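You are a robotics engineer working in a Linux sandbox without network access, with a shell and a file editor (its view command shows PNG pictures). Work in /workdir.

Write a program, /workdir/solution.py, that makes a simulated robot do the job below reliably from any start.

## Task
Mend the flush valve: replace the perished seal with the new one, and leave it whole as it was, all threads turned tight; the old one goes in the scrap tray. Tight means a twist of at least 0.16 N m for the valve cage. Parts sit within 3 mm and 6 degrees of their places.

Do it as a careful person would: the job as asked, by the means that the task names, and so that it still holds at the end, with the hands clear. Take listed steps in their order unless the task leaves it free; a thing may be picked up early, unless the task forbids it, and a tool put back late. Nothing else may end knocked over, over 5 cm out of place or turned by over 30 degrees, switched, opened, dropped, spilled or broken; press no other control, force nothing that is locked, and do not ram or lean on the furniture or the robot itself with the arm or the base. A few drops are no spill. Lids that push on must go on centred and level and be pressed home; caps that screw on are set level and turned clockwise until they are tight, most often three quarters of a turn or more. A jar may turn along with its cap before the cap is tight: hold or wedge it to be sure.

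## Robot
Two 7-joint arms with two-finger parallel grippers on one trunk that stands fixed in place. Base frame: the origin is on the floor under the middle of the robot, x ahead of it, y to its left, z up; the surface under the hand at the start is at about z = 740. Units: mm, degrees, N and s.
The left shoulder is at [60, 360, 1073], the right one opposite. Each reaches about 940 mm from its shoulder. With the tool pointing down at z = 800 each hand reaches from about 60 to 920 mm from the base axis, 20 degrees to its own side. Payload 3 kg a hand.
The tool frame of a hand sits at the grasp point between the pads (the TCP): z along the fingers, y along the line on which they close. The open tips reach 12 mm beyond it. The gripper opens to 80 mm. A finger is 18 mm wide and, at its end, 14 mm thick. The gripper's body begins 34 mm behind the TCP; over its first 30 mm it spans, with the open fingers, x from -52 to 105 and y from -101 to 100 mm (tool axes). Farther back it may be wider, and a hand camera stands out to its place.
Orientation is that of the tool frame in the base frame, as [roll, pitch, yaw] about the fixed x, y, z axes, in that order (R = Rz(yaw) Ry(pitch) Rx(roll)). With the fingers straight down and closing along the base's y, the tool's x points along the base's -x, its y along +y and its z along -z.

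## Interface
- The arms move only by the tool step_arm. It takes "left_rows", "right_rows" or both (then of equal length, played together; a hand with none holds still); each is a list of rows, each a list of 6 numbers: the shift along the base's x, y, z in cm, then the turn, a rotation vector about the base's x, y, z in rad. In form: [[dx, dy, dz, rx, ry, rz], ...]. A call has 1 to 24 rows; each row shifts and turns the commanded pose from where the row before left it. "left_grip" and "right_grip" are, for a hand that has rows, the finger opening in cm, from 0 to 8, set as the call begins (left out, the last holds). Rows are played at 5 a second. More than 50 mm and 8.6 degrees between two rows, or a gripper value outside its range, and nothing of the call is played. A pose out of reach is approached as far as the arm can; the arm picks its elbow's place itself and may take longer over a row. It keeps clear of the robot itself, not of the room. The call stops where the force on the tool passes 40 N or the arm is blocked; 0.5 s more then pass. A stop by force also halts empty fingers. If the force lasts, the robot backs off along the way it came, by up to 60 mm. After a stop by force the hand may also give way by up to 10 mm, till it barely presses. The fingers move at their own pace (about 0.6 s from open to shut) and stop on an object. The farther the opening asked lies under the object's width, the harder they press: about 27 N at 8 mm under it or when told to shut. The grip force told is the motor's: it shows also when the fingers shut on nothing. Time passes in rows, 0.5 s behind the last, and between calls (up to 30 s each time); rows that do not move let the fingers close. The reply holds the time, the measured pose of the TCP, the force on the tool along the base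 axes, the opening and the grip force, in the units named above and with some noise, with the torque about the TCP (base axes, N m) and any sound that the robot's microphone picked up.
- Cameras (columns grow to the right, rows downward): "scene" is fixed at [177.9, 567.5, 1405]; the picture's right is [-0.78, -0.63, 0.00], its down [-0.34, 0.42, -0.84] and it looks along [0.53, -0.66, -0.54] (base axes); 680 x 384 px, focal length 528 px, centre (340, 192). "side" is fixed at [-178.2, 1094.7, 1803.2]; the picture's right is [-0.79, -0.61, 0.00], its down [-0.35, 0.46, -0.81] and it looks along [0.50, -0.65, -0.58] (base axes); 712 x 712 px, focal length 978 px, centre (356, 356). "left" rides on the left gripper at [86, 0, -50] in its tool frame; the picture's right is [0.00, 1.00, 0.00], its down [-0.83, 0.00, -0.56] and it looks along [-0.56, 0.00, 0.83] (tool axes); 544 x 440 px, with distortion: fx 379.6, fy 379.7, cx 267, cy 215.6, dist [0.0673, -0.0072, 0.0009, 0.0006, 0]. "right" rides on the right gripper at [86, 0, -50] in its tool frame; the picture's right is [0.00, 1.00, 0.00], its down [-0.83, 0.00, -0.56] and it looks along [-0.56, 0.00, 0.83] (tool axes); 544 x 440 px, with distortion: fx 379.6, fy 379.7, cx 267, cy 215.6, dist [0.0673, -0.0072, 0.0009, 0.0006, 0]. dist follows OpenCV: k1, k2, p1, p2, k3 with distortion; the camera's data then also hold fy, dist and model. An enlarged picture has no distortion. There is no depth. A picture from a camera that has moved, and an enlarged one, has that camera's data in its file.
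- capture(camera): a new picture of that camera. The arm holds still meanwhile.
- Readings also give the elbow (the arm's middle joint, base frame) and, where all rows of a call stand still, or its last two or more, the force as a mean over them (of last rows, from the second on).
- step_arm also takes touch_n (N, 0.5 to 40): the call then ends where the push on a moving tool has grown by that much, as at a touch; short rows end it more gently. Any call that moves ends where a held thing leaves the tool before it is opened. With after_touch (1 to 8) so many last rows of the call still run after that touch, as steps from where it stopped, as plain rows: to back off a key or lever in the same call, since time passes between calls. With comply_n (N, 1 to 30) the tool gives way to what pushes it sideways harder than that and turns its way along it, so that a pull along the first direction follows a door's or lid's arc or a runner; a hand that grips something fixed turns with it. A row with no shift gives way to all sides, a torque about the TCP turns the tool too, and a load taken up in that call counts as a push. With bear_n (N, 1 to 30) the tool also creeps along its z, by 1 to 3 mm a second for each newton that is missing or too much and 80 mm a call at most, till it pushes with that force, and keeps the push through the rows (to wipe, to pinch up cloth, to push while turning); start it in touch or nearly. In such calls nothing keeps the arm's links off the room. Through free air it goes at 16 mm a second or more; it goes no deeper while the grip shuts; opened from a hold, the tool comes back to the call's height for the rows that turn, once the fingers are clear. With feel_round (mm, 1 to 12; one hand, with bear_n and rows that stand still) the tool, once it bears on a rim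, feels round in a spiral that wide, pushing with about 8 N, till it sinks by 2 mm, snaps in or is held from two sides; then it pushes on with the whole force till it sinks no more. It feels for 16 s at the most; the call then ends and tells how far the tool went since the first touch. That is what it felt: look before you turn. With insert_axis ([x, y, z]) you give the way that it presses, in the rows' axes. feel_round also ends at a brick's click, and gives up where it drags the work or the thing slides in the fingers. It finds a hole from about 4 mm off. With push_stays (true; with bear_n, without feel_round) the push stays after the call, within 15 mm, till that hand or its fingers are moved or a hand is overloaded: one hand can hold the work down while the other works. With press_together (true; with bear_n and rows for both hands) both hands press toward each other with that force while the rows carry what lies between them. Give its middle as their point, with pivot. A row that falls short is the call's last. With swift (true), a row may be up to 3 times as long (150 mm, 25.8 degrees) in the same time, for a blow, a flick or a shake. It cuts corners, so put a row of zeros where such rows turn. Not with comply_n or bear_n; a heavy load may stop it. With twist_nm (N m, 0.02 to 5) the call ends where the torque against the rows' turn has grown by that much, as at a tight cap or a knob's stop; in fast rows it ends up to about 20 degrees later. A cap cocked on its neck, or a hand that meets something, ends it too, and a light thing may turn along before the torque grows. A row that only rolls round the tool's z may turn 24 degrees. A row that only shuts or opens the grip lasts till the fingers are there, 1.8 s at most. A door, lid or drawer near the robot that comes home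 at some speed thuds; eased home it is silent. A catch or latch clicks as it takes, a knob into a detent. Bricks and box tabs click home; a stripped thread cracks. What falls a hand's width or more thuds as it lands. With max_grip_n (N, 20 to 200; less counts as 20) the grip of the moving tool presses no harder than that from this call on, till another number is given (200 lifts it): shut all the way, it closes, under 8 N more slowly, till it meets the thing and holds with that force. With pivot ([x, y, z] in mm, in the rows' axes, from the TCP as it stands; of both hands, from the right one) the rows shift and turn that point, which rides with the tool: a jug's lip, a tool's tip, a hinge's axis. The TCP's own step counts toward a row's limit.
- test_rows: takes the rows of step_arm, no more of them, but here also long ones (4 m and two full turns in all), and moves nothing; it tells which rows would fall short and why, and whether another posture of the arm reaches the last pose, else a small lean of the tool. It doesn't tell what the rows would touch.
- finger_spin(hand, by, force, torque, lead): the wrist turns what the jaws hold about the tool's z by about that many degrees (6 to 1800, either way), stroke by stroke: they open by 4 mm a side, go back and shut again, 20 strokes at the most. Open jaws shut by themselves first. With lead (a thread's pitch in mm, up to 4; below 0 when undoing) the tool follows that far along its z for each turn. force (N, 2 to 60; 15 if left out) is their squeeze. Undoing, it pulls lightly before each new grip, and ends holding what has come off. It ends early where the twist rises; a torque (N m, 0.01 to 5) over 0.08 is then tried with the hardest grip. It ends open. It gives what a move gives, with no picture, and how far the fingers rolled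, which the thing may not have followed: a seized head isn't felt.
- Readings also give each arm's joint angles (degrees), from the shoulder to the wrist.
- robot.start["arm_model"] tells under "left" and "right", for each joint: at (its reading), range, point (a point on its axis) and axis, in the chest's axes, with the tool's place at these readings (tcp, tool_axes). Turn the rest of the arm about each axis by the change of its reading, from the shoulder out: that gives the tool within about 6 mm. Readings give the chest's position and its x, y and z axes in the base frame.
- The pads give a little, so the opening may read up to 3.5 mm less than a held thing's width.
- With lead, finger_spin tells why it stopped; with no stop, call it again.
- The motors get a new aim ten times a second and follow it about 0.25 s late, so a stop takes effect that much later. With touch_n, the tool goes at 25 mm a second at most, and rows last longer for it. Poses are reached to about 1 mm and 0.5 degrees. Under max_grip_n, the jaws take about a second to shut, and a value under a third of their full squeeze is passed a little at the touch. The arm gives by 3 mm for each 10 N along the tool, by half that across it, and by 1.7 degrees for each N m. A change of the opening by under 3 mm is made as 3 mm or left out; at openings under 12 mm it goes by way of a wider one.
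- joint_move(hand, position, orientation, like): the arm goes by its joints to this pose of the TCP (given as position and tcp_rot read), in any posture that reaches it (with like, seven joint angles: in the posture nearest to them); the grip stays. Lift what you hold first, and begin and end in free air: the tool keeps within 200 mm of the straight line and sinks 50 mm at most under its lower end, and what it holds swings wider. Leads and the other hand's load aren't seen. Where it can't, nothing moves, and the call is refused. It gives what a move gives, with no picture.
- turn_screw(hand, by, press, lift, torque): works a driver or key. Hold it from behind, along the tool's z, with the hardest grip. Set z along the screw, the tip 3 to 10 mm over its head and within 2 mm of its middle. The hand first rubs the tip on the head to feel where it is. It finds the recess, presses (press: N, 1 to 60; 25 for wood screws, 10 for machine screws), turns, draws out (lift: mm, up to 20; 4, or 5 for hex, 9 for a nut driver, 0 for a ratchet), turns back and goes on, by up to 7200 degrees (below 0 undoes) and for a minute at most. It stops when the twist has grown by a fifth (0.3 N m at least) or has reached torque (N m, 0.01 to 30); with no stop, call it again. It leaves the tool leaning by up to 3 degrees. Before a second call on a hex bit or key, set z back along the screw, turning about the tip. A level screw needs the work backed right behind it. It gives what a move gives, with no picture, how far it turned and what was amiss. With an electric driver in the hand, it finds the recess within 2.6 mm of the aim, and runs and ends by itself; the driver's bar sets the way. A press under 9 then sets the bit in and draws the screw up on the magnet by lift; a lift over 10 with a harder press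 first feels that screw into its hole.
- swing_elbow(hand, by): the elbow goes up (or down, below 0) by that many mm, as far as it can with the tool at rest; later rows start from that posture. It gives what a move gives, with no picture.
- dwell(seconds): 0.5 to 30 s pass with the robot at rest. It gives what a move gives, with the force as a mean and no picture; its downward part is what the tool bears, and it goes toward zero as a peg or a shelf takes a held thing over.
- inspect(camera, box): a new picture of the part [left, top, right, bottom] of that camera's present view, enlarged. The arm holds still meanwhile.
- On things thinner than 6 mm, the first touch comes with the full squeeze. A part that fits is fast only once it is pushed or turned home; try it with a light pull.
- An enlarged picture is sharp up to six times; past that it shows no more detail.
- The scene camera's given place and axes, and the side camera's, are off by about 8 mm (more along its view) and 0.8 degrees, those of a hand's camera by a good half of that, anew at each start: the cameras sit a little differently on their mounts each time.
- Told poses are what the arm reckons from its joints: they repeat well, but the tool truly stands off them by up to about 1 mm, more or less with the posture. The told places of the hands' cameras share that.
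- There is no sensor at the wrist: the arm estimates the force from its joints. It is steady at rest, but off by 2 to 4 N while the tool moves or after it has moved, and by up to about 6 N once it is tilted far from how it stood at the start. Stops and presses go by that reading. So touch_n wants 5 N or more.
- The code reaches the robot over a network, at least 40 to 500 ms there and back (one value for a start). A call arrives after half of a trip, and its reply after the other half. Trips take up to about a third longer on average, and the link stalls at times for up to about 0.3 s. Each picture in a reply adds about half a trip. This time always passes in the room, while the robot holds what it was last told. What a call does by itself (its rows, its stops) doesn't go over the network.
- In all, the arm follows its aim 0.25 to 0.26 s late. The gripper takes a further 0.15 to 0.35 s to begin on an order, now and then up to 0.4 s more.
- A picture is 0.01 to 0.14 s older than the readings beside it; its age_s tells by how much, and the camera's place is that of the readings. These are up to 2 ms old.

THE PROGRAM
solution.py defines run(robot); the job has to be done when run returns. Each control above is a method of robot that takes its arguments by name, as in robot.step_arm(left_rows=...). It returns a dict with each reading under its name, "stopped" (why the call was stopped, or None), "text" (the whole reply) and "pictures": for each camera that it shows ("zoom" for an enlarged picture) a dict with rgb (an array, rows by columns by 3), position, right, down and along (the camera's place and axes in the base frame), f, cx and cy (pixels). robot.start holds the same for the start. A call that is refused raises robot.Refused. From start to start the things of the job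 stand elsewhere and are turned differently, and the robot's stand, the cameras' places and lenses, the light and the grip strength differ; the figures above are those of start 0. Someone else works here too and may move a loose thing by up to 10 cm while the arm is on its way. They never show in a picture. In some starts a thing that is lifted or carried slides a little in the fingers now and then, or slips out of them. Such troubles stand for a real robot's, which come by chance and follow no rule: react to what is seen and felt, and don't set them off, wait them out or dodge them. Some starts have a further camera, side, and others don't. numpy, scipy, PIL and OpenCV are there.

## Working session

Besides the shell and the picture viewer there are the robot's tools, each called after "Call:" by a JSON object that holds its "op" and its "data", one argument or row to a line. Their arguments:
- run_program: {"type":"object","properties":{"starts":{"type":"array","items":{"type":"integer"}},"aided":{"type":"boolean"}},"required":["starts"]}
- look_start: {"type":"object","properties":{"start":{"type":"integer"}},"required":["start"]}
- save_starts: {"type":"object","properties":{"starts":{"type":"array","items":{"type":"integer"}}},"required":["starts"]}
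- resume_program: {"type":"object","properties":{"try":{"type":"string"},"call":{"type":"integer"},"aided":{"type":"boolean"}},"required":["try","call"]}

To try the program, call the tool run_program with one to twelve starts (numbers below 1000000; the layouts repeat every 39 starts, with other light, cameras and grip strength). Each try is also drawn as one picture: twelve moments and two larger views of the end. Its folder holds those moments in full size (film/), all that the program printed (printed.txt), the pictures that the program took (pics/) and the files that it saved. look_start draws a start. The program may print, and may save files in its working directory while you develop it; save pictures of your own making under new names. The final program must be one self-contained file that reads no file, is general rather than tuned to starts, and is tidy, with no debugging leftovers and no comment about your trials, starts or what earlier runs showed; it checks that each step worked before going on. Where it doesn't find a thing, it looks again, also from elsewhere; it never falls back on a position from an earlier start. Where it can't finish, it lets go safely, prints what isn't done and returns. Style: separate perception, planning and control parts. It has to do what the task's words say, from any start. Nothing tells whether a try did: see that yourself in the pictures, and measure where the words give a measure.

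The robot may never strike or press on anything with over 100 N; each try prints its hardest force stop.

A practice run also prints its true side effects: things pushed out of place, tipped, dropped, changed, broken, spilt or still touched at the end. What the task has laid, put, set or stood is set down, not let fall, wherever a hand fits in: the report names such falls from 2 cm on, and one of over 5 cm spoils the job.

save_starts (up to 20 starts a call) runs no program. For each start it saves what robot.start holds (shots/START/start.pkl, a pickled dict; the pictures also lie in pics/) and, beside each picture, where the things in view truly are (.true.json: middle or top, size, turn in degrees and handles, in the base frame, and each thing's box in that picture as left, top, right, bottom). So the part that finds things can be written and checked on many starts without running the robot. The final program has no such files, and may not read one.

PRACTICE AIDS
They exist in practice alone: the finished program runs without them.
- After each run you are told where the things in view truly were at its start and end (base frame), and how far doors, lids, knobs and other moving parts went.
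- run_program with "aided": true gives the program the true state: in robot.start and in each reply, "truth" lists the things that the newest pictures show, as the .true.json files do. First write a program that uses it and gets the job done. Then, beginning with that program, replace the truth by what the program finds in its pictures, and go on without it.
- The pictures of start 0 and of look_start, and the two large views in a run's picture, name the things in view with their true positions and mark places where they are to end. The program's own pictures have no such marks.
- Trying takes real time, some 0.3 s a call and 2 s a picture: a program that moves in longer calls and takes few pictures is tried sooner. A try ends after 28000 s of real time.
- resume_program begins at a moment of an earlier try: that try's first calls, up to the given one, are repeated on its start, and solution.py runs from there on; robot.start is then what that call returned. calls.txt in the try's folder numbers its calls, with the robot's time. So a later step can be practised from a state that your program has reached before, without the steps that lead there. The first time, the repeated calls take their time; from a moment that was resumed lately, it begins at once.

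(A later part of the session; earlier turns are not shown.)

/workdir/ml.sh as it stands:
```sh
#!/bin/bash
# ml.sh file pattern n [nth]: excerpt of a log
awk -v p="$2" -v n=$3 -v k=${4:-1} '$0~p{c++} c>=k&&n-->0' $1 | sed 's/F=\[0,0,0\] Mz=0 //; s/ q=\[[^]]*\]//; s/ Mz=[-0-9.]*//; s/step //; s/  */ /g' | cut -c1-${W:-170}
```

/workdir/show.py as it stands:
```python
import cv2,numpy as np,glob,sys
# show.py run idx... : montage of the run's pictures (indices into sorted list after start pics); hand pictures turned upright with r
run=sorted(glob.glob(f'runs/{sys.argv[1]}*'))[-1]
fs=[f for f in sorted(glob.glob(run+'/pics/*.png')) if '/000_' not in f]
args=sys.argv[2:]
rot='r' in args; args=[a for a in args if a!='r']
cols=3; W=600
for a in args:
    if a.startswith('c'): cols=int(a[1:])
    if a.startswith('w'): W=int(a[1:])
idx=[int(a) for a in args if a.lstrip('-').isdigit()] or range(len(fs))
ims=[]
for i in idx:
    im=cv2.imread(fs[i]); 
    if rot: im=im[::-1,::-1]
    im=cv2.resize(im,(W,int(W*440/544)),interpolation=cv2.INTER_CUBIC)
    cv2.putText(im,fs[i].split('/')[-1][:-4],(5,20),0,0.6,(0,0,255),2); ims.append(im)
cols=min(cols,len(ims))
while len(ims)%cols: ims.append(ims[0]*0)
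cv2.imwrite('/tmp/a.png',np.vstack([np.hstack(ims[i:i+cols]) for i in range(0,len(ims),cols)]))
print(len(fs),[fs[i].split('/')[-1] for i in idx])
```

```bash
cd /workdir && W=200 ./ml.sh runs/018_start60/log.txt "== lift_stack" 220; cat runs/018_start60/printed.txt
```

```text
== lift_stack (call 66, t=131.1)
[67] 132.9 l n5 g80.0 p=[600.9,294.2,1020.8] h=-70.0 tl=24.9 F=[-1.1,0.1,-0.1] w=77.8/0.0 
[69] 134.0 capt l n0 p=[600.7,294.0,1020.4] h=-69.8 tl=25.0 F=[-0.8,-0.5,0.0] w=77.8/0.0 
 -> fit_ring: F[659.85 128.76 879.32]lean0.0e0.21
 -> locate_stop_ring: [659.85 128.76 879.32]
[70] 135.7 r n4 p=[421.1,-89.8,1100.9] h=15.2 tl=10.0 F=[1.2,0.5,1.5] w=80.0/0.0 
[72] 136.8 capt r n0 p=[421.8,-89.8,1100.6] h=15.1 tl=10.0 F=[-0.3,0.4,1.7] w=80.0/0.0 
 -> plan_park: ([ 510.38 -140.78 740. ],-15.00)
[73] 140.8 join r n0 p=[510.1,129.6,1050.7] h=-179.8 tl=90.0 F=[-0.4,0.1,0.2] w=80.0/0.0 
[74] 142.8 r n6 g60.0 p=[570.5,128.2,903.4] h=179.8 tl=90.0 F=[-0.6,1.2,1.8] w=60.0/0.1 
[76] 144.0 capt r n0 p=[570.3,128.2,903.5] h=179.8 tl=90.0 F=[-0.5,1.4,1.6] w=60.0/0.0 
 -> fit_ring: F[669. 136.83 882.76]lean0.0e0.25
 -> fit_ring: F[651.46 130.65 882.65]lean0.0e0.11
 -> calibrate: [ 1.13 -1.47 9.52][ 0.37 -0.18 -0.1 ] [660.39 130.02 879.7 ]x2
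[77] 146.3 r n6 p=[660.4,129.1,903.1] h=179.9 tl=90.0 F=[-0.5,1.9,1.9] w=60.0/0.1 
[78] 147.1 r n1 p=[659.7,130.4,904.6] h=179.8 tl=90.0 F=[-1.0,1.6,1.3] w=60.0/0.1 
[79] 147.9 r n1 p=[660.2,129.2,903.8] h=-179.6 tl=90.0 F=[-0.8,2.9,1.3] w=60.0/0.1 
[80] 149.4 r n1 g0.0 p=[660.2,129.3,903.9] h=-179.6 tl=90.0 F=[-0.8,2.3,1.3] w=23.9/37.2 liftube[660,129,857]y-90t0 flubutt[660,129,917]y-90t0 perseal[660,130,801]y-90t0
[81] 153.2 r n16 p=[660.1,129.2,966.4] h=-180.0 tl=90.0 F=[-0.5,1.7,-1.8] w=23.9/37.1 liftube[660,129,919]y-90t0 storing[660,130,923]y117t1 flubutt[660,129,979]y-90t0 valcage[660,130,868]y117t1 persea
[83] 154.4 capt l n0 p=[600.6,294.1,1020.4] h=-69.8 tl=25.0 F=[-0.8,0.0,-0.5] w=77.8/0.0 storing[660,130,922]y117t1 valcage[660,130,867]y117t1
 -> fit_ring: F[658.94 128.82 921.81]lean0.0e1.41
 -> locate_stop_ring: [658.94 128.82 921.81]
 -> hanging_offset: [-0.9 0. 0. ]
[84] 156.7 r n7 p=[548.7,129.0,966.2] h=175.1 tl=90.0 F=[0.3,1.6,1.1] w=23.8/37.2 liftube[549,129,919]y-95t0 storing[548,130,922]y112t1 flubutt[549,129,979]y-95t0 valcage[549,130,867]y112t1
[85] 158.2 r n4 p=[535.7,109.4,908.0] h=175.1 tl=90.0 F=[0.0,1.1,-0.3] w=23.8/37.6 liftube[536,110,861]y-95t0 storing[535,110,864]y112t1 flubutt[535,110,921]y-95t0 valcage[536,110,809]y112t1
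[86] 161.7 r n14 p=[509.7,-141.7,907.7] h=164.9 tl=90.0 F=[-0.3,1.9,-0.5] w=23.8/37.5 liftube[510,-141,861]y-106t0 storing[509,-141,864]y102t0 flubutt[510,-141,921]y-106t0 valcage[510,-141,809]y102t0
[87] 163.5 r n6 p=[510.9,-139.7,884.4] h=164.8 tl=90.0 F=[-0.7,1.0,0.9] w=23.8/37.1 liftube[511,-139,837]y-106t0 storing[510,-139,842]y101t0 flubutt[511,-139,897]y-106t0 valcage[511,-139,787]y102t0
== remove_old_seal (call 87, t=163.5)
 -> plan_grip: G[660.38 129.22 809.5 ]h-56t0
[88] 165.8 l n7 g69.0 p=[659.9,129.9,844.9] h=-55.9 tl=0.3 F=[-0.7,-0.4,-0.1] w=68.8/0.1 liftube[511,-140,837]y-106t0 storing[510,-139,842]y102t0 flubutt[511,-140,897]y-106t0
[89] 167.2 l n4 p=[660.1,128.6,806.7] h=-56.0 tl=0.3 F=[-0.9,0.1,1.2] w=68.8/0.0 storing[510,-140,842]y102t0
[90] 168.4 l n1 g51.0 p=[660.0,128.6,806.8] h=-56.0 tl=0.3 F=[-0.9,0.1,1.2] w=55.3/16.7 perseal[660,130,801]y-90t0
[91] 169.8 l n5 p=[660.0,128.7,822.6] h=-56.0 tl=0.2 F=[-0.9,-1.0,-0.1] w=51.1/1.4 stopped in row 4 (left hand): the held thing left the tool; the commanded pose is now the measured one perseal[660,13
[92] 170.8 l n2 p=[659.9,129.0,834.5] h=-56.0 tl=0.2 F=[0.0,0.0,-0.9] w=51.1/1.1 perseal[660,130,826]y-90t1
== lay_aside (call 92, t=170.8)
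 -> plan_grip: G[515.38 129.22 753.5 ]h-52t0
 -> plan_rest: ([515.38 129.22 744.5 ],G[515.38 129.22 753.5 ]h-52t0)
[93] 172.0 l n2 p=[660.5,129.1,870.1] h=-56.0 tl=0.2 F=[-1.7,-0.3,-0.8] w=51.1/1.0 perseal[660,130,862]y-90t1
[94] 174.0 l n6 p=[514.9,129.4,869.8] h=-51.9 tl=0.2 F=[-0.2,-0.2,-0.3] w=51.1/1.1 perseal[514,130,861]y-86t0
[95] 175.5 l n4 p=[515.9,129.5,788.0] h=-51.9 tl=0.3 F=[0.4,-0.3,1.4] w=51.1/1.3 perseal[515,131,780]y-86t0
[96] 177.0 l n4 p=[515.4,128.9,753.8] h=-51.9 tl=0.3 F=[-1.0,0.9,2.0] w=51.1/0.6 perseal[515,130,746]y-86t1
[97] 178.2 l n1 g64.0 p=[515.4,129.0,753.8] h=-51.9 tl=0.3 F=[-1.1,0.9,2.1] w=64.1/0.1 perseal[515,130,744]y-86t0
[98] 179.7 l n4 p=[515.1,130.0,833.6] h=-51.9 tl=0.3 F=[-0.3,-0.7,-1.3] w=64.1/0.1 
[100] 180.8 capt l n0 p=[515.1,129.9,833.4] h=-51.9 tl=0.3 F=[-0.3,-0.6,-1.3] w=64.1/0.0 flubutt[511,-139,897]y-106t0
 -> spot_seal: [513.78 132.22 744.5 ]
 -> lay_aside: True
== fetch_new_seal (call 100, t=180.8)
== stand_astride (call 100, t=180.8)
 -> plan_grip: None
== search (call 100, t=180.8)
[101] 183.2 l n6 p=[515.4,129.6,1040.0] h=-51.9 tl=0.2 F=[-0.9,-0.2,-1.1] w=64.1/0.1 
[102] 185.1 l n6 p=[716.2,220.3,1059.6] h=-68.2 tl=10.1 F=[-1.4,0.0,-0.4] w=64.1/0.0 storing[510,-140,842]y101t0 valcage[510,-139,787]y102t0
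[104] 186.3 capt l n0 p=[716.2,220.6,1060.1] h=-68.0 tl=10.0 F=[-1.3,0.0,0.5] w=64.1/0.1 flubutt[511,-140,897]y-106t0
 -> spot_seal: [749.88 133.22 744.5 ]
 -> fit_ring: F[750.89 130.44 743.33]lean0.0e0.69
 -> search: True
 -> plan_grip: G[749.88 133.22 753.5 ]h-173t0
[105] 190.5 l n14 g69.0 p=[749.5,133.0,834.0] h=-173.5 tl=0.1 F=[-0.5,-1.0,-0.2] w=69.1/0.0 liftube[510,-140,837]y-106t0
[107] 191.6 capt l n0 p=[749.3,133.7,833.3] h=-173.2 tl=0.1 F=[-0.7,-1.1,0.1] w=69.1/0.1 liftube[511,-140,837]y-106t0
 -> spot_seal: [752.72 131.72 744.5 ]
 -> fit_ring: F[750.1 130.99 743.66]lean0.0e0.12
 -> calibrate: [-6.87 -0.91 -7.6 ][-0.12 -0.2 0.27] [660.38 129.23 874.26]x5 [750.25 131.01 744.15]x1
[108] 193.8 l n5 p=[751.2,131.0,754.0] h=-173.3 tl=0.1 F=[-0.3,1.0,-0.3] w=69.1/0.0 
[110] 194.9 capt l n0 p=[751.1,130.9,753.4] h=-173.2 tl=0.1 F=[-0.4,0.8,0.2] w=69.1/0.1 
 -> fit_ring: F[749.88 130.9 744.08]lean0.0e0.09
 -> calibrate: [-6.85 -1.11 -7.3 ][-0.19 -0.19 0.36] [660.39 129.22 874.2 ]x5 [750.03 130.95 744. ]x2
 -> stand_astride: (G[749.88 133.22 753.5 ]h-173t0,[750.03 130.95 744. ])
[111] 196.7 l n1 g52.0 p=[751.1,130.9,753.5] h=-173.2 tl=0.1 F=[-0.4,0.8,0.2] w=52.6/1.2 newseal[750,131,745]y102t0
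[113] 197.8 capt l n0 p=[751.1,130.9,753.4] h=-173.2 tl=0.1 F=[-0.4,0.8,0.2] w=52.3/1.0 
 -> fit_ring: F[750.07 130.92 744.04]lean0.2e0.09
[114] 199.7 l n5 p=[751.2,131.3,787.7] h=-173.2 tl=0.1 F=[0.0,-0.2,-0.5] w=52.3/0.8 newseal[751,132,777]y102t0
[116] 200.9 capt l n0 p=[751.3,131.3,788.0] h=-173.2 tl=0.1 F=[0.0,-0.2,-0.4] w=52.3/0.5 
 -> fit_ring: F[750.58 131.3 776.59]lean0.5e0.08
 -> held_offset: [-0.73 0. 11.46]
 -> plan_grip: G[660.39 129.22 809.5 ]h-56t0
 -> fetch_new_seal: ([-1.04 -0. 9.41],0,F[-1.01 -0.12 9.36]lean179.7e0.09)
== lower_on_seat (call 116, t=200.9)
 -> plan_grip: G[660.39 129.22 809.5 ]h-56t0
[117] 202.5 l n2 p=[750.5,131.2,834.5] h=-173.2 tl=0.1 F=[-0.1,-1.1,-0.3] w=52.3/0.9 newseal[750,131,824]y102t0
[118] 206.1 l n15 p=[660.3,129.6,835.9] h=-56.3 tl=0.3 F=[0.8,-0.9,-0.5] w=52.3/0.9 newseal[661,129,825]y-141t0
[119] 206.9 l n1 p=[660.1,130.5,833.1] h=-55.9 tl=0.1 F=[-0.2,-0.7,0.4] w=52.3/1.2 newseal[661,130,822]y-141t0
[121] 208.1 capt l n0 p=[660.1,130.4,833.2] h=-56.0 tl=0.1 F=[-0.1,-0.7,0.4] w=52.3/0.8 newseal[661,130,823]y-141t0
 -> fit_ring: F[661.06 129.24 821.85]lean0.4e0.14
 -> held_offset: [-1.51 0. 11.4 ]
[122] 209.4 l n2 p=[659.6,130.5,823.1] h=-55.9 tl=0.6 F=[-1.0,-0.5,1.1] w=52.3/0.4 newseal[660,130,812]y-141t1
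[123] 211.6 l n6 p=[659.5,130.0,813.4] h=-56.1 tl=0.1 F=[0.2,-0.7,0.6] w=53.2/4.1 stopped in row 6 (left hand): the force on the tool changed by as much as was asked; the commanded pose now li newseal
[124] 213.1 l n4 p=[660.1,130.5,836.6] h=-56.0 tl=0.1 F=[-0.6,-0.4,-2.1] w=52.3/0.0 newseal[661,130,824]y-141t0
[126] 214.2 capt l n0 p=[660.1,130.6,836.4] h=-56.0 tl=0.1 F=[-0.5,-0.4,-1.9] w=52.3/0.9 
 -> fit_ring: F[661.01 129.1 823.22]lean0.5e0.14
 -> held_offset: [-1.76 0. 13.23]
[127] 215.6 l n2 p=[660.3,130.6,824.6] h=-55.9 tl=0.1 F=[-1.2,-0.9,1.1] w=52.3/1.1 newseal[661,130,812]y-141t0
[128] 216.4 l n1 p=[661.1,131.1,824.5] h=-55.9 tl=0.1 F=[-1.0,-1.6,-0.1] w=52.3/0.5 newseal[662,131,812]y-141t0
[129] 217.2 l n1 p=[660.9,130.6,824.7] h=-56.0 tl=0.4 F=[0.3,0.3,-1.2] w=52.3/0.7 newseal[661,130,812]y-141t1
[130] 219.0 l n6 p=[660.6,129.7,818.2] h=-55.9 tl=0.4 F=[-0.3,0.0,0.5] w=52.3/0.8 stopped in row 6 (left hand): the force on the tool changed by as much as was asked; the commanded pose now li newseal
[131] 220.5 l n4 p=[661.0,131.4,838.0] h=-56.0 tl=0.1 F=[-1.2,-0.6,-1.2] w=52.3/1.8 newseal[662,131,825]y-141t6 flubutt[511,-139,897]y-106t0
[133] 221.6 capt l n0 p=[661.2,131.4,838.2] h=-55.9 tl=0.1 F=[-1.3,-0.8,-1.2] w=52.3/1.2 newseal[662,131,826]y-141t6 flubutt[511,-140,897]y-106t0
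 -> fit_ring: F[662.22 129.85 825.29]lean6.5e0.13
 -> held_offset: None
 -> lower_on_seat: False
== lay_aside (call 133, t=221.6)
 -> plan_grip: G[515.38 249.22 753.5 ]h-49t0
 -> plan_rest: ([515.38 249.22 744.5 ],G[515.38 249.22 753.5 ]h-49t0)
[134] 224.4 l n8 p=[515.0,248.3,794.8] h=-49.2 tl=0.1 F=[0.4,-0.2,0.0] w=52.3/0.8 newseal[516,248,782]y-135t6
[135] 225.2 l n1 p=[516.1,249.4,788.7] h=-48.3 tl=0.1 F=[-0.8,-0.3,0.8] w=52.3/1.3 newseal[517,249,776]y-134t7
[136] 226.7 l n4 p=[515.2,249.7,753.5] h=-48.8 tl=0.1 F=[-0.7,-1.3,2.6] w=52.4/1.4 newseal[516,249,744]y-134t0
[137] 227.9 l n1 g64.0 p=[515.1,249.9,753.4] h=-48.8 tl=0.2 F=[-1.1,-0.7,0.8] w=64.3/0.1 newseal[516,249,744]y-133t0
[138] 229.5 l n4 p=[515.5,249.3,833.3] h=-48.7 tl=0.2 F=[-1.0,0.4,-0.3] w=64.3/0.0 liftube[511,-139,837]y-106t0 flubutt[511,-139,897]y-106t0
[140] 230.7 capt l n0 p=[515.4,249.1,833.2] h=-48.8 tl=0.4 F=[-0.6,0.2,-0.5] w=64.3/0.1 liftube[511,-140,837]y-106t0 flubutt[511,-140,897]y-106t0
 -> spot_seal: [514.61 249.99 744.5 ]
 -> lay_aside: True
== fetch_new_seal (call 140, t=230.7)
== stand_astride (call 140, t=230.7)
 -> plan_grip: G[514.61 249.99 753.5 ]h-44t0
[141] 232.3 l n1 g69.0 p=[515.5,250.0,833.3] h=-43.6 tl=0.2 F=[-1.7,-1.4,-0.6] w=69.4/0.1 
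[143] 233.5 capt l n0 p=[515.5,250.1,833.4] h=-43.6 tl=0.2 F=[-1.7,-1.3,-0.6] w=69.4/0.0 
 -> spot_seal: [515.45 249.49 744.5 ]
 -> fit_ring: F[517.35 247.85 743.9 ]lean0.0e0.12
 -> calibrate: [-6.87 -0.91 -7.59][-0.12 -0.2 0.27] [660.38 129.22 874.26]x5 [517.17 247.96 744.16]x1
[144] 235.6 l n5 p=[516.7,248.0,754.0] h=-43.6 tl=0.2 F=[-1.2,0.9,0.2] w=69.4/0.0 liftube[510,-140,837]y-106t0
[146] 236.8 capt l n0 p=[516.5,247.8,754.0] h=-43.6 tl=0.2 F=[-1.2,0.7,0.3] w=69.4/0.1 liftube[511,-140,837]y-106t0
 -> fit_ring: F[517.02 247.82 744. ]lean0.0e0.09
 -> calibrate: [-6.83 -0.84 -7.66][-0.1 -0.23 0.16] [660.38 129.23 874.28]x5 [517.16 247.81 743.98]x2
 -> stand_astride: (G[514.61 249.99 753.5 ]h-44t0,[517.16 247.81 743.98])
[147] 238.4 l n1 g52.0 p=[516.5,247.8,754.1] h=-43.6 tl=0.2 F=[-1.5,0.6,0.2] w=50.2/2.9 newseal[516,249,745]y-133t0
[149] 239.5 capt l n0 p=[516.4,247.6,753.5] h=-43.6 tl=0.2 F=[-1.7,0.9,1.8] w=50.8/4.0 
 -> fit_ring: F[516.96 247.58 744.12]lean0.1e0.08
[150] 241.4 l n5 p=[516.2,247.9,789.4] h=-43.6 tl=0.1 F=[-0.9,0.4,-2.1] w=51.8/0.1 newseal[516,249,744]y-133t0
[152] 242.6 capt l n0 p=[516.4,247.9,789.1] h=-43.6 tl=0.2 F=[-0.8,0.5,-2.0] w=51.8/0.0 
 -> fit_ring: F[515.22 249.53 746.67]lean1.4e0.24
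 -> held_offset: None
[153] 243.8 l n1 p=[516.9,247.1,790.7] h=-43.6 tl=0.2 F=[-1.0,0.0,-1.3] w=51.8/0.0 
[154] 245.2 l n4 p=[515.7,247.7,761.1] h=-43.6 tl=0.1 F=[-4.2,-0.1,17.6] w=51.7/0.0 liftube[510,-140,837]y-106t0 flubutt[510,-140,897]y-106t0
[155] 246.1 l n1 p=[515.7,247.7,761.0] h=-43.6 tl=0.1 F=[-11.3,1.0,32.0] w=51.7/0.0 
[156] 247.0 l n1 p=[516.6,248.1,761.2] h=-43.6 tl=0.1 F=[-3.8,-0.1,7.7] w=51.8/0.0 stopped in row 1 (left hand): the force on the tool passed its limit at 50 N (the readings are from after the liftube
[157] 248.1 l n2 p=[516.8,248.5,761.2] h=-43.6 tl=0.1 F=[-0.6,0.6,1.8] w=51.8/0.0 stopped in row 2 (left hand): the force on the tool changed by as much as was asked; the commanded pose now li 
[158] 249.2 l n1 g65.8 p=[516.8,248.5,761.1] h=-43.6 tl=0.1 F=[-0.7,0.0,0.2] w=65.8/0.0 
[159] 250.8 l n5 p=[516.5,247.6,850.9] h=-43.7 tl=0.1 F=[-0.2,0.1,-1.0] w=65.8/0.1 
[160] 252.5 l n5 p=[517.0,248.4,1040.0] h=-43.5 tl=0.0 F=[-1.2,0.4,-1.4] w=65.8/0.0 flubutt[511,-139,897]y-106t0
== return_stack (call 160, t=252.5)
[161] 254.2 l n5 g80.0 p=[600.5,294.2,1020.7] h=-70.3 tl=25.3 F=[-1.2,-0.8,-0.4] w=79.8/0.1 flubutt[511,-140,897]y-106t0
[163] 255.4 capt l n0 p=[600.2,294.2,1020.5] h=-70.0 tl=25.2 F=[-1.2,-0.8,-0.3] w=79.8/0.1 flubutt[511,-139,897]y-106t0
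[164] 256.6 r n2 p=[510.6,-141.4,907.6] h=164.8 tl=90.0 F=[-0.7,1.1,-1.4] w=23.8/36.9 liftube[510,-141,861]y-106t0 storing[510,-141,864]y101t1 flubutt[510,-141,921]y-106t0 valcage[510,-141,809]y101t1
[165] 260.1 r n14 p=[535.9,110.3,907.8] h=175.0 tl=90.0 F=[-0.8,0.2,-0.9] w=23.8/37.1 liftube[536,110,861]y-95t0 storing[535,111,864]y111t1 flubutt[536,110,921]y-95t0 valcage[536,110,809]y112t1
[166] 261.5 r n4 p=[548.2,128.8,966.4] h=175.0 tl=90.0 F=[0.4,0.4,-0.2] w=23.8/37.3 liftube[548,129,919]y-95t0 storing[548,129,922]y111t1 flubutt[548,129,979]y-95t0 valcage[548,129,867]y112t1
[167] 263.6 r n7 p=[659.6,129.5,966.3] h=180.0 tl=90.0 F=[-1.3,0.7,-0.8] w=23.8/37.3 liftube[659,129,919]y-90t0 storing[659,130,922]y116t1 flubutt[659,129,979]y-90t0 valcage[659,129,867]y117t1
[169] 264.7 capt l n0 p=[600.3,294.2,1020.5] h=-70.0 tl=25.2 F=[-0.3,-1.2,-0.2] w=79.8/0.0 liftube[660,129,920]y-90t0 storing[659,130,923]y116t1 flubutt[660,129,980]y-90t0 valcage[660,129,868]y117t1
 -> fit_ring: F[658.18 128.81 922.85]lean0.0e1.10
 -> locate_stop_ring: [658.18 128.81 922.85]
 -> hanging_offset: [-1.67 0. 0. ]
[170] 265.8 r n1 p=[661.6,129.0,966.6] h=179.9 tl=90.0 F=[-1.4,0.5,-0.9] w=23.8/37.1 liftube[661,129,919]y-90t0 storing[661,130,923]y116t1 flubutt[661,129,979]y-90t0 valcage[661,129,868]y117t1
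[171] 269.7 r n16 p=[661.4,130.0,902.8] h=-180.0 tl=90.0 F=[0.9,2.1,1.1] w=23.8/36.9 liftube[661,130,856]y-90t1 storing[660,130,880]y117t0 flubutt[661,130,916]y-90t1 valcage[660,130,825]y124t0
[173] 270.8 capt l n0 p=[600.2,294.2,1020.5] h=-70.0 tl=25.2 F=[0.0,-1.0,0.0] w=79.8/0.1 liftube[661,130,855]y-90t1 flofloa[660,130,827]y-84t1 flubutt[661,130,915]y-90t1
 -> fit_ring: F[659.81 128.76 879.8 ]lean0.0e9.16
 -> locate_stop_ring: None
[174] 272.6 r n4 p=[661.9,129.8,967.0] h=179.9 tl=90.0 F=[-1.9,1.2,-0.1] w=23.8/36.9 liftube[662,130,917]y-90t1 flofloa[662,129,889]y-84t1 storing[662,129,920]y117t0 flubutt[661,130,977]y-90t1 valcage
[176] 273.8 capt l n0 p=[600.2,294.2,1020.5] h=-70.0 tl=25.2 F=[-0.6,-1.0,0.2] w=79.8/0.1 valcage[664,130,865]y124t0
 -> fit_ring: F[661.46 128.76 920.33]lean0.0e1.02
 -> locate_stop_ring: [661.46 128.76 920.33]
 -> hanging_offset: [ 1.62 -0. 0. ]
[177] 274.9 r n1 p=[661.7,129.4,966.5] h=179.9 tl=90.0 F=[-1.9,1.1,-0.1] w=23.8/37.2 
[178] 278.7 r n16 p=[661.8,129.7,904.2] h=180.0 tl=90.0 F=[-0.8,2.2,4.7] w=23.8/37.1 liftube[661,130,854]y-90t1 storing[661,129,880]y119t0 flubutt[661,130,914]y-90t1 valcage[660,130,825]y124t0
[180] 279.9 capt l n0 p=[600.1,294.2,1020.6] h=-70.0 tl=25.2 F=[-0.5,-1.0,0.3] w=79.8/0.1 flofloa[660,130,826]y-86t1
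 -> fit_ring: F[659.48 128.61 880.28]lean0.0e9.35
 -> locate_stop_ring: None
[181] 281.6 r n4 p=[662.9,128.8,965.0] h=-180.0 tl=90.0 F=[-0.9,0.7,1.5] w=23.8/36.8 liftube[663,129,913]y-90t1 flofloa[663,129,884]y-86t1 storing[663,128,916]y116t2 flubutt[662,129,973]y-90t1 valcage
[183] 282.7 capt l n0 p=[600.2,294.2,1020.5] h=-70.0 tl=25.2 F=[-0.6,-1.0,-0.7] w=79.8/0.1 storing[663,129,916]y116t2 valcage[664,130,861]y124t2
 -> fit_ring: F[661.77 128.76 917.23]lean0.0e0.96
 -> locate_stop_ring: [661.77 128.76 917.23]
 -> hanging_offset: [1.92 0. 0. ]
[184] 283.8 r n1 p=[657.6,129.4,966.1] h=-180.0 tl=90.0 F=[0.5,0.5,0.2] w=23.8/37.1 liftube[658,130,914]y-90t1 storing[658,129,917]y116t2 flubutt[657,130,974]y-90t1 valcage[659,130,862]y124t2
[185] 284.7 r n1 p=[659.0,128.8,966.5] h=180.0 tl=90.0 F=[-0.8,0.4,-0.5] w=23.8/36.7 liftube[659,129,914]y-90t1 storing[659,129,918]y116t2 flubutt[658,129,974]y-90t1 valcage[660,129,863]y124t2
[186] 289.0 r n16 p=[659.6,129.4,906.5] h=179.8 tl=90.0 F=[-1.1,2.6,2.0] w=23.8/36.9 stopped in row 16 (right hand): the force on the tool changed by as much as was asked; the commanded pose now liftu
[187] 289.8 r n1 p=[659.3,129.3,906.5] h=-179.5 tl=90.1 F=[-0.3,2.9,6.2] w=23.8/37.2 liftube[659,129,854]y-89t1 flubutt[658,129,914]y-89t1
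[189] 291.0 capt l n0 p=[600.1,294.2,1020.6] h=-70.0 tl=25.2 F=[-0.7,-0.9,-0.7] w=79.8/0.0 flofloa[659,130,826]y-85t1
 -> fit_ring: F[658.77 128.26 880.05]lean0.0e10.43
 -> locate_stop_ring: None
[190] 292.9 r n4 p=[658.1,128.4,962.4] h=-179.5 tl=90.0 F=[-1.3,0.1,-1.0] w=23.9/37.1 liftube[659,129,908]y-89t2 flofloa[660,129,880]y-85t2 storing[659,128,911]y118t1 flubutt[657,128,968]y-89t2 valcag
[191] 293.7 r n1 p=[659.7,129.0,966.6] h=-179.5 tl=90.0 F=[-1.9,-0.5,-1.4] w=23.9/36.7 liftube[661,129,912]y-89t2 flofloa[661,130,884]y-85t2 storing[661,128,915]y118t1 flubutt[659,129,972]y-89t2 valca
[193] 294.9 capt l n0 p=[600.2,294.2,1020.5] h=-70.0 tl=25.2 F=[-0.3,0.3,-0.3] w=79.8/0.1 
 -> fit_ring: F[659.12 128.74 916.14]lean0.0e0.84
 -> locate_stop_ring: [659.12 128.74 916.14]
 -> hanging_offset: [-0.73 -0. 0. ]
[194] 296.0 r n1 p=[660.0,132.2,966.7] h=-180.0 tl=90.0 F=[-1.7,0.1,-0.8] w=23.9/36.7 liftube[661,133,912]y-89t2 storing[661,132,915]y117t1 flubutt[659,132,972]y-90t2 valcage[663,133,860]y124t1
[195] 296.9 r n1 p=[660.4,131.2,966.4] h=179.9 tl=90.0 F=[-1.4,-0.2,-0.7] w=23.9/36.9 liftube[662,131,912]y-89t2 storing[662,131,915]y117t1 flubutt[660,131,972]y-90t2 valcage[663,132,860]y124t1
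[196] 300.9 r n16 p=[660.7,130.9,908.6] h=180.0 tl=90.0 F=[-1.4,1.0,3.2] w=23.8/37.0 stopped in row 16 (right hand): the force on the tool changed by as much as was asked; the commanded pose now liftu
[197] 302.2 r n2 p=[660.7,130.9,908.6] h=180.0 tl=90.0 F=[-1.6,0.6,3.2] w=23.8/37.1 stopped in row 2 (right hand): the force on the tool changed by as much as was asked; the commanded pose now l flubu
[199] 303.3 capt l n0 p=[600.2,294.2,1020.5] h=-70.0 tl=25.2 F=[-0.8,0.1,-0.4] w=79.8/0.1 flofloa[660,131,826]y-86t0
 -> fit_ring: F[659.86 128.78 879.16]lean0.0e6.70
 -> locate_stop_ring: None
[200] 305.1 r n4 p=[661.1,131.1,966.4] h=180.0 tl=90.0 F=[-1.4,1.8,-1.8] w=23.8/37.5 liftube[662,131,912]y-88t1 flofloa[662,131,883]y-86t1 storing[662,131,915]y118t1 flubutt[660,131,972]y-88t1 valcage
[202] 306.2 capt l n0 p=[600.2,294.2,1020.5] h=-70.0 tl=25.2 F=[-0.1,-0.7,-0.3] w=79.8/0.1 liftube[662,131,911]y-88t1 storing[662,131,914]y118t1 flubutt[660,131,971]y-88t1 valcage[663,132,859]y127t1
 -> fit_ring: F[661.72 128.78 914.39]lean0.0e1.08
 -> locate_stop_ring: [661.72 128.78 914.39]
 -> hanging_offset: [1.87 0. 0. ]
[203] 307.3 r n1 p=[658.6,127.4,967.1] h=179.9 tl=90.0 F=[-0.2,2.6,-1.5] w=23.8/37.4 liftube[660,127,912]y-88t1 storing[660,127,916]y118t1 flubutt[658,127,973]y-88t1 valcage[661,128,861]y127t1
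[204] 308.3 r n1 p=[659.1,127.5,966.3] h=179.9 tl=90.0 F=[-0.6,2.4,-0.6] w=23.8/37.2 liftube[660,128,912]y-88t1 storing[660,127,915]y118t1 flubutt[658,127,972]y-88t1 valcage[661,128,860]y127t1
[205] 312.4 r n16 p=[659.8,128.4,908.8] h=-180.0 tl=90.2 F=[0.0,3.2,1.1] w=23.8/37.1 stopped in row 16 (right hand): the force on the tool changed by as much as was asked; the commanded pose now liftu
[206] 313.6 r n2 p=[659.6,128.4,908.8] h=-179.8 tl=90.2 F=[0.7,4.2,1.9] w=23.8/36.8 stopped in row 2 (right hand): the force on the tool changed by as much as was asked; the commanded pose now l 
[208] 314.8 capt l n0 p=[600.3,294.3,1020.5] h=-70.0 tl=25.2 F=[-0.7,-0.6,-0.4] w=79.8/0.1 flofloa[659,129,826]y-85t1 flubutt[659,128,914]y-88t0
 -> fit_ring: F[658.81 128.27 879.81]lean0.0e2.92
 -> locate_stop_ring: None
[209] 316.8 r n4 p=[659.4,126.5,967.0] h=-179.8 tl=90.0 F=[-1.2,0.9,1.5] w=23.8/37.1 liftube[660,127,912]y-87t1 flofloa[661,127,884]y-85t1 storing[661,126,915]y118t1 flubutt[659,127,972]y-87t1 valcage
[210] 317.7 l n1 g80.0 p=[600.2,294.2,1020.5] h=-70.0 tl=25.2 F=[-1.0,0.8,-0.7] w=79.8/0.1 flofloa[661,127,883]y-85t1
[211] 321.2 r n24 p=[659.6,128.2,909.2] h=-179.7 tl=90.3 F=[-0.8,3.4,2.3] w=23.8/36.6 stopped in row 14 (right hand): the force on the tool changed by as much as was asked; the commanded pose now lift
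[212] 322.4 r n1 g37.8 p=[659.0,126.9,909.0] h=-179.7 tl=89.9 F=[-1.8,1.1,1.5] w=37.8/0.1 liftube[660,131,854]y-89t0 flofloa[659,131,826]y-87t0 storing[660,130,880]y112t0 flubutt[660,131,914]y-92t1
[213] 324.0 r n5 p=[569.9,126.6,908.7] h=-179.7 tl=89.9 F=[0.2,1.9,1.4] w=37.8/0.0 liftube[660,130,854]y-89t0 flofloa[659,131,825]y-87t0 flubutt[660,131,914]y-48t0
[214] 325.5 r n4 p=[569.4,126.6,1039.8] h=-179.7 tl=89.8 F=[-0.1,0.7,0.1] w=37.8/0.1 
The seals could not be swapped: the left arm was stopped: stopped in row 1 (left hand): the force on the tool passed its limit at 50 N (the readings are from after the stop); the commanded pose is now the measured one.
Stopped: the stack does not go back on the valve.
Not done: replace the seal; lay the old seal in the scrap tray; put the valve together, tight.
```

```bash
cd /workdir && grep -n "^\[12[0-9]\]\|^\[13[01]\]\|^\[14[67]\]\|^\[9[01]\]" runs/018_start60/log.txt | sed 's/ q=\[[^]]*\]//; s/stopped in row.*now li/STOP/' | cut -c1-260; cat aided_body.py | sed -n 1,200p
```

```text
116:[90] 168.4 step l n1 g51.0 p=[660.0,128.6,806.8] h=-56.0 tl=0.3 F=[-0.9,0.1,1.2] Mz=-0.13 w=55.3/16.7  perseal[660,130,801]y-90t0
117:[91] 169.8 step l n5 p=[660.0,128.7,822.6] h=-56.0 tl=0.2 F=[-0.9,-1.0,-0.1] Mz=-0.02 w=51.1/1.4 stopped in row 4 (left hand): the held thing left the tool; the commanded pose is now the measured one perseal[660,130,814]y-90t0
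166:[121] 208.1 capt l n0 p=[660.1,130.4,833.2] h=-56.0 tl=0.1 F=[-0.1,-0.7,0.4] Mz=-0.05 w=52.3/0.8  newseal[661,130,823]y-141t0
169:[122] 209.4 step l n2 p=[659.6,130.5,823.1] h=-55.9 tl=0.6 F=[-1.0,-0.5,1.1] Mz=-0.16 w=52.3/0.4  newseal[660,130,812]y-141t1
170:[123] 211.6 step l n6 p=[659.5,130.0,813.4] h=-56.1 tl=0.1 F=[0.2,-0.7,0.6] Mz=-0.23 w=53.2/4.1 STOP newseal[660,130,803]y-141t0
171:[124] 213.1 step l n4 p=[660.1,130.5,836.6] h=-56.0 tl=0.1 F=[-0.6,-0.4,-2.1] Mz=-0.36 w=52.3/0.0  newseal[661,130,824]y-141t0
172:[126] 214.2 capt l n0 p=[660.1,130.6,836.4] h=-56.0 tl=0.1 F=[-0.5,-0.4,-1.9] Mz=-0.36 w=52.3/0.9  
175:[127] 215.6 step l n2 p=[660.3,130.6,824.6] h=-55.9 tl=0.1 F=[-1.2,-0.9,1.1] Mz=-0.03 w=52.3/1.1  newseal[661,130,812]y-141t0
176:[128] 216.4 step l n1 p=[661.1,131.1,824.5] h=-55.9 tl=0.1 F=[-1.0,-1.6,-0.1] Mz=-0.01 w=52.3/0.5  newseal[662,131,812]y-141t0
177:[129] 217.2 step l n1 p=[660.9,130.6,824.7] h=-56.0 tl=0.4 F=[0.3,0.3,-1.2] Mz=0.01 w=52.3/0.7  newseal[661,130,812]y-141t1
178:[130] 219.0 step l n6 p=[660.6,129.7,818.2] h=-55.9 tl=0.4 F=[-0.3,0.0,0.5] Mz=-0.11 w=52.3/0.8 STOP newseal[661,129,806]y-141t7
179:[131] 220.5 step l n4 p=[661.0,131.4,838.0] h=-56.0 tl=0.1 F=[-1.2,-0.6,-1.2] Mz=-0.14 w=52.3/1.8  newseal[662,131,825]y-141t6 flubutt[511,-139,897]y-106t0
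204:[146] 236.8 capt l n0 p=[516.5,247.8,754.0] h=-43.6 tl=0.2 F=[-1.2,0.7,0.3] Mz=-0.09 w=69.4/0.1  liftube[511,-140,837]y-106t0
208:[147] 238.4 step l n1 g52.0 p=[516.5,247.8,754.1] h=-43.6 tl=0.2 F=[-1.5,0.6,0.2] Mz=-0.09 w=50.2/2.9  newseal[516,249,745]y-133t0
import warnings; warnings.simplefilter('ignore')
def T(b,name):
    t=b.r['truth']
    if isinstance(t,dict): t=t.get('things',t)
    for x in t:
        if x['name']==name: return np.array(x.get('centre',x.get('top')))
def jm(b,h,p,R,like):
    b.call('joint_move',h,hand=h,position=[float(x) for x in p],orientation=[float(x) for x in R.as_euler('xyz',degrees=True)],like=like)
    b.joints(h)
def run(robot):
    b=B(robot); b.watch=['valve cage','lift tube']
    V=T(b,'valve cage')*[1,1,0]; S=T(b,'new seal'); TR=T(b,'scrap tray')
    home={h:b.pose(h) for h in ('left','right')}; qh={h:b.r[h+'_joint angles'] for h in home}
    al=np.degrees(np.arctan2(V[1]-360,V[0]-60)); y0=al-55; y1=al-8
    QL=[-15,40,40,110,115,50,10]; QR=[60,15,-18,125,-125,60,-28]
    b.go('right',[450,-400,1100],toolR(0))
    def left_in():
        jm(b,'left',*side(V,al-35,1040,110),QL)
        b.go('left',*side(V,al-35,848,90),v=30)
        b.go('left',*side(V,al-35,848,0),v=12,grip=78)
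    def left_out():
        b.go('left',*side(V,al-35,848,0),grip=78,quiet=True)
        b.go('left',*side(V,al-35,848,90),v=20)
        b.go('left',*side(V,al-35,1040,110),v=30)
        jm(b,'left',[V[0]-120,V[1]+200,1050],toolR(-45),[0,20,0,100,0,60,45])
    left_in()
    for i in range(16):
        b.go('left',*side(V,y0,848),grip=72,quiet=True)
        b.grip('left',0,quiet=True)
        b.rel('left',[0,0,0.5],[0,0,47],n=7,quiet=i>0); 
        if i==0: b.joints('left')
        if i>=10:
            z=b.pose('left')[0][2]
            b.step('left',[[0,0,0.15,0,0,0]]*2+[[0]*6]*2,tag=f'pull{i}')
            free=b.pose('left')[0][2]-z>1.5
            b.rel('left',[0,0,-3],n=2,quiet=True)
            if free: break
        b.grip('left',72,quiet=True)
    b.grip('left',78)
    left_out()
    jm(b,'right',*side(V,0,1040,110),QR)
    b.go('right',*side(V,0,904,90),v=30)
    b.go('right',*side(V,0,904,0),v=12,grip=60); b.joints('right')
    b.grip('right',0)
    b.go('right',*side(V,0,966),v=8,tag='lift')
    b.go('right',*side(V+[-125,0,0],-5,966),v=15)
    P=V+[-140,-180,0]
    b.go('right',*side(P,-15,966),v=15); b.joints('right')
    b.go('right',*side(P,-15,884),v=10,tag='parked')
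    b.watch=['perished seal','new seal','lift tube']
    tilt=15 if np.hypot(V[0]-60,V[1]-360)>790 else 0
    Rv=toolR(-55,tilt)
    b.go('left',V+[0,0,960],Rv); b.joints('left')
    b.cap('left')
    b.go('left',V+[0,0,807],Rv,v=15,grip=72)
    b.grip('left',51,quiet=True); b.grip('left',51)
    b.go('left',V+[0,0,830],Rv,v=5)
    b.go('left',V+[0,0,830],Rv,v=5)
    cands=[V+[-140,10,0],V+[-140,120,0]]
    G=max(cands,key=lambda c:min(np.linalg.norm((c-S)[:2]),130))
    b.go('left',G+[0,0,830],Rv,v=15)
    b.go('left',G+[0,0,754.5],Rv,v=10)
    b.grip('left',66,tag='staged')
    b.go('left',G+[0,0,960],Rv)
    Rs=toolR(-45,tilt)
    b.go('left',[S[0],S[1],960],Rs)
    b.cap('left'); S2=T(b,'new seal')
    if S2 is not None and np.linalg.norm(S2-S)>3: print('MOVED',S,S2); S=S2
    b.go('left',[S[0],S[1],830],Rs)
    b.cap('left'); S2=T(b,'new seal')
    if S2 is not None and np.linalg.norm(S2-S)>3: print('MOVED',S,S2); S=S2
    b.go('left',[S[0],S[1],790],Rs)
    b.go('left',[S[0],S[1],754.5],Rs,v=8,grip=72)
    b.grip('left',53,quiet=True); b.grip('left',53)
    b.go('left',[S[0],S[1],835],Rs,v=10)
    b.go('left',V+[0,0,835],Rv,v=15)
    b.cap('left')
    b.go('left',V+[0,0,822],Rv,v=5)
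    b.go('left',V+[0,0,810.5],Rv,v=2,touch_n=6)
    b.grip('left',66,tag='fitted')
    b.go('left',V+[0,0,960],Rv)
    b.watch=['valve cage','lift tube','new seal']
    b.go('left',V+[-60,200,980],Rv)
    b.view('left',V+[0,0,830],[0.3,-0.8,-0.5],280)
    b.go('right',*side(P,-15,966),v=10)
    b.go('right',*side(V+[-125,0,0],-5,966),v=15)
    b.go('right',*side(V,0,966),v=15)
    b.cap('left')
    b.go('right',*side(V,0,935),v=5,touch_n=8)
    b.go('right',*side(V,0,918),v=3,touch_n=8)
    b.go('right',*side(V,0,903),v=3,touch_n=8)
    b.grip('right',60,tag='stack back')
    b.go('right',*side(V,0,904,90),v=15)
    b.cap('left')
    b.go('right',*side(V,0,1040,110),v=30)
    jm(b,'right',[450,-400,1100],toolR(0),qh['right'])
    b.go('left',[V[0]-120,V[1]+200,1050],toolR(-45))
    left_in()
    b.watch=['valve cage']
    for i in range(22):
        b.go('left',*side(V,y1+3,848),grip=72,quiet=True)
        b.go('left',*side(V,y1,848),quiet=True)
        b.grip('left',0,quiet=i>0)
        b.rel('left',[0,0,-0.7],[0,0,-46],n=20,twist_nm=0.5,tag=f'tight{i}')
        if b.r['stopped']:
            b.step('left',[[0,0,0,0,0,np.radians(-1)]]*3+[[0]*6]*3,tag='proof')
            m=b.r['left_moment'][2]
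            b.step('left',[[0]*6]*6,grip=72)
            print('twist',m-b.r['left_moment'][2])
            if m-b.r['left_moment'][2]>0.3: break
        b.grip('left',72,quiet=True)
    left_out()
    b.watch=['perished seal']
    b.go('left',[500,400,1100],toolR(0))
    b.go('right',G+[0,0,900],toolR(0))
    b.cap('right'); G=T(b,'perished seal')*[1,1,0]
    b.go('right',G+[0,0,754],toolR(0),v=15,grip=72)
    b.grip('right',52,quiet=True); b.grip('right',52)
    b.go('right',G+[0,0,800],v=10)
    b.go('right',[G[0],TR[1],800],v=15)
    b.go('right',[TR[0],TR[1],800],v=15)
    b.go('right',[TR[0],TR[1],758.5],v=10)
    b.grip('right',66)
    b.go('right',[TR[0],TR[1],950])
    b.cap('scene')
```

```bash
cd /workdir && ls runs/018_start60/pics/*.png | grep -v 000_ | cat -n | head -30; python3 show.py 018_start60 11 15 16 17 18 19 c3 w600
```

```text
     1	runs/018_start60/pics/003_left.png
     2	runs/018_start60/pics/007_left.png
     3	runs/018_start60/pics/011_left.png
     4	runs/018_start60/pics/015_left.png
     5	runs/018_start60/pics/019_left.png
     6	runs/018_start60/pics/024_left.png
     7	runs/018_start60/pics/030_left.png
     8	runs/018_start60/pics/090_left.png
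     9	runs/018_start60/pics/093_right.png
    10	runs/018_start60/pics/098_right.png
    11	runs/018_start60/pics/106_left.png
    12	runs/018_start60/pics/126_left.png
    13	runs/018_start60/pics/130_left.png
    14	runs/018_start60/pics/134_left.png
    15	runs/018_start60/pics/137_left.png
    16	runs/018_start60/pics/141_left.png
    17	runs/018_start60/pics/144_left.png
    18	runs/018_start60/pics/150_left.png
    19	runs/018_start60/pics/155_left.png
    20	runs/018_start60/pics/163_left.png
    21	runs/018_start60/pics/170_left.png
    22	runs/018_start60/pics/174_left.png
    23	runs/018_start60/pics/177_left.png
    24	runs/018_start60/pics/180_left.png
    25	runs/018_start60/pics/183_left.png
    26	runs/018_start60/pics/195_left.png
    27	runs/018_start60/pics/202_left.png
    28	runs/018_start60/pics/206_left.png
    29	runs/018_start60/pics/209_left.png
    30	runs/018_start60/pics/214_left.png
36 ['126_left.png', '141_left.png', '144_left.png', '150_left.png', '155_left.png', '163_left.png']
```

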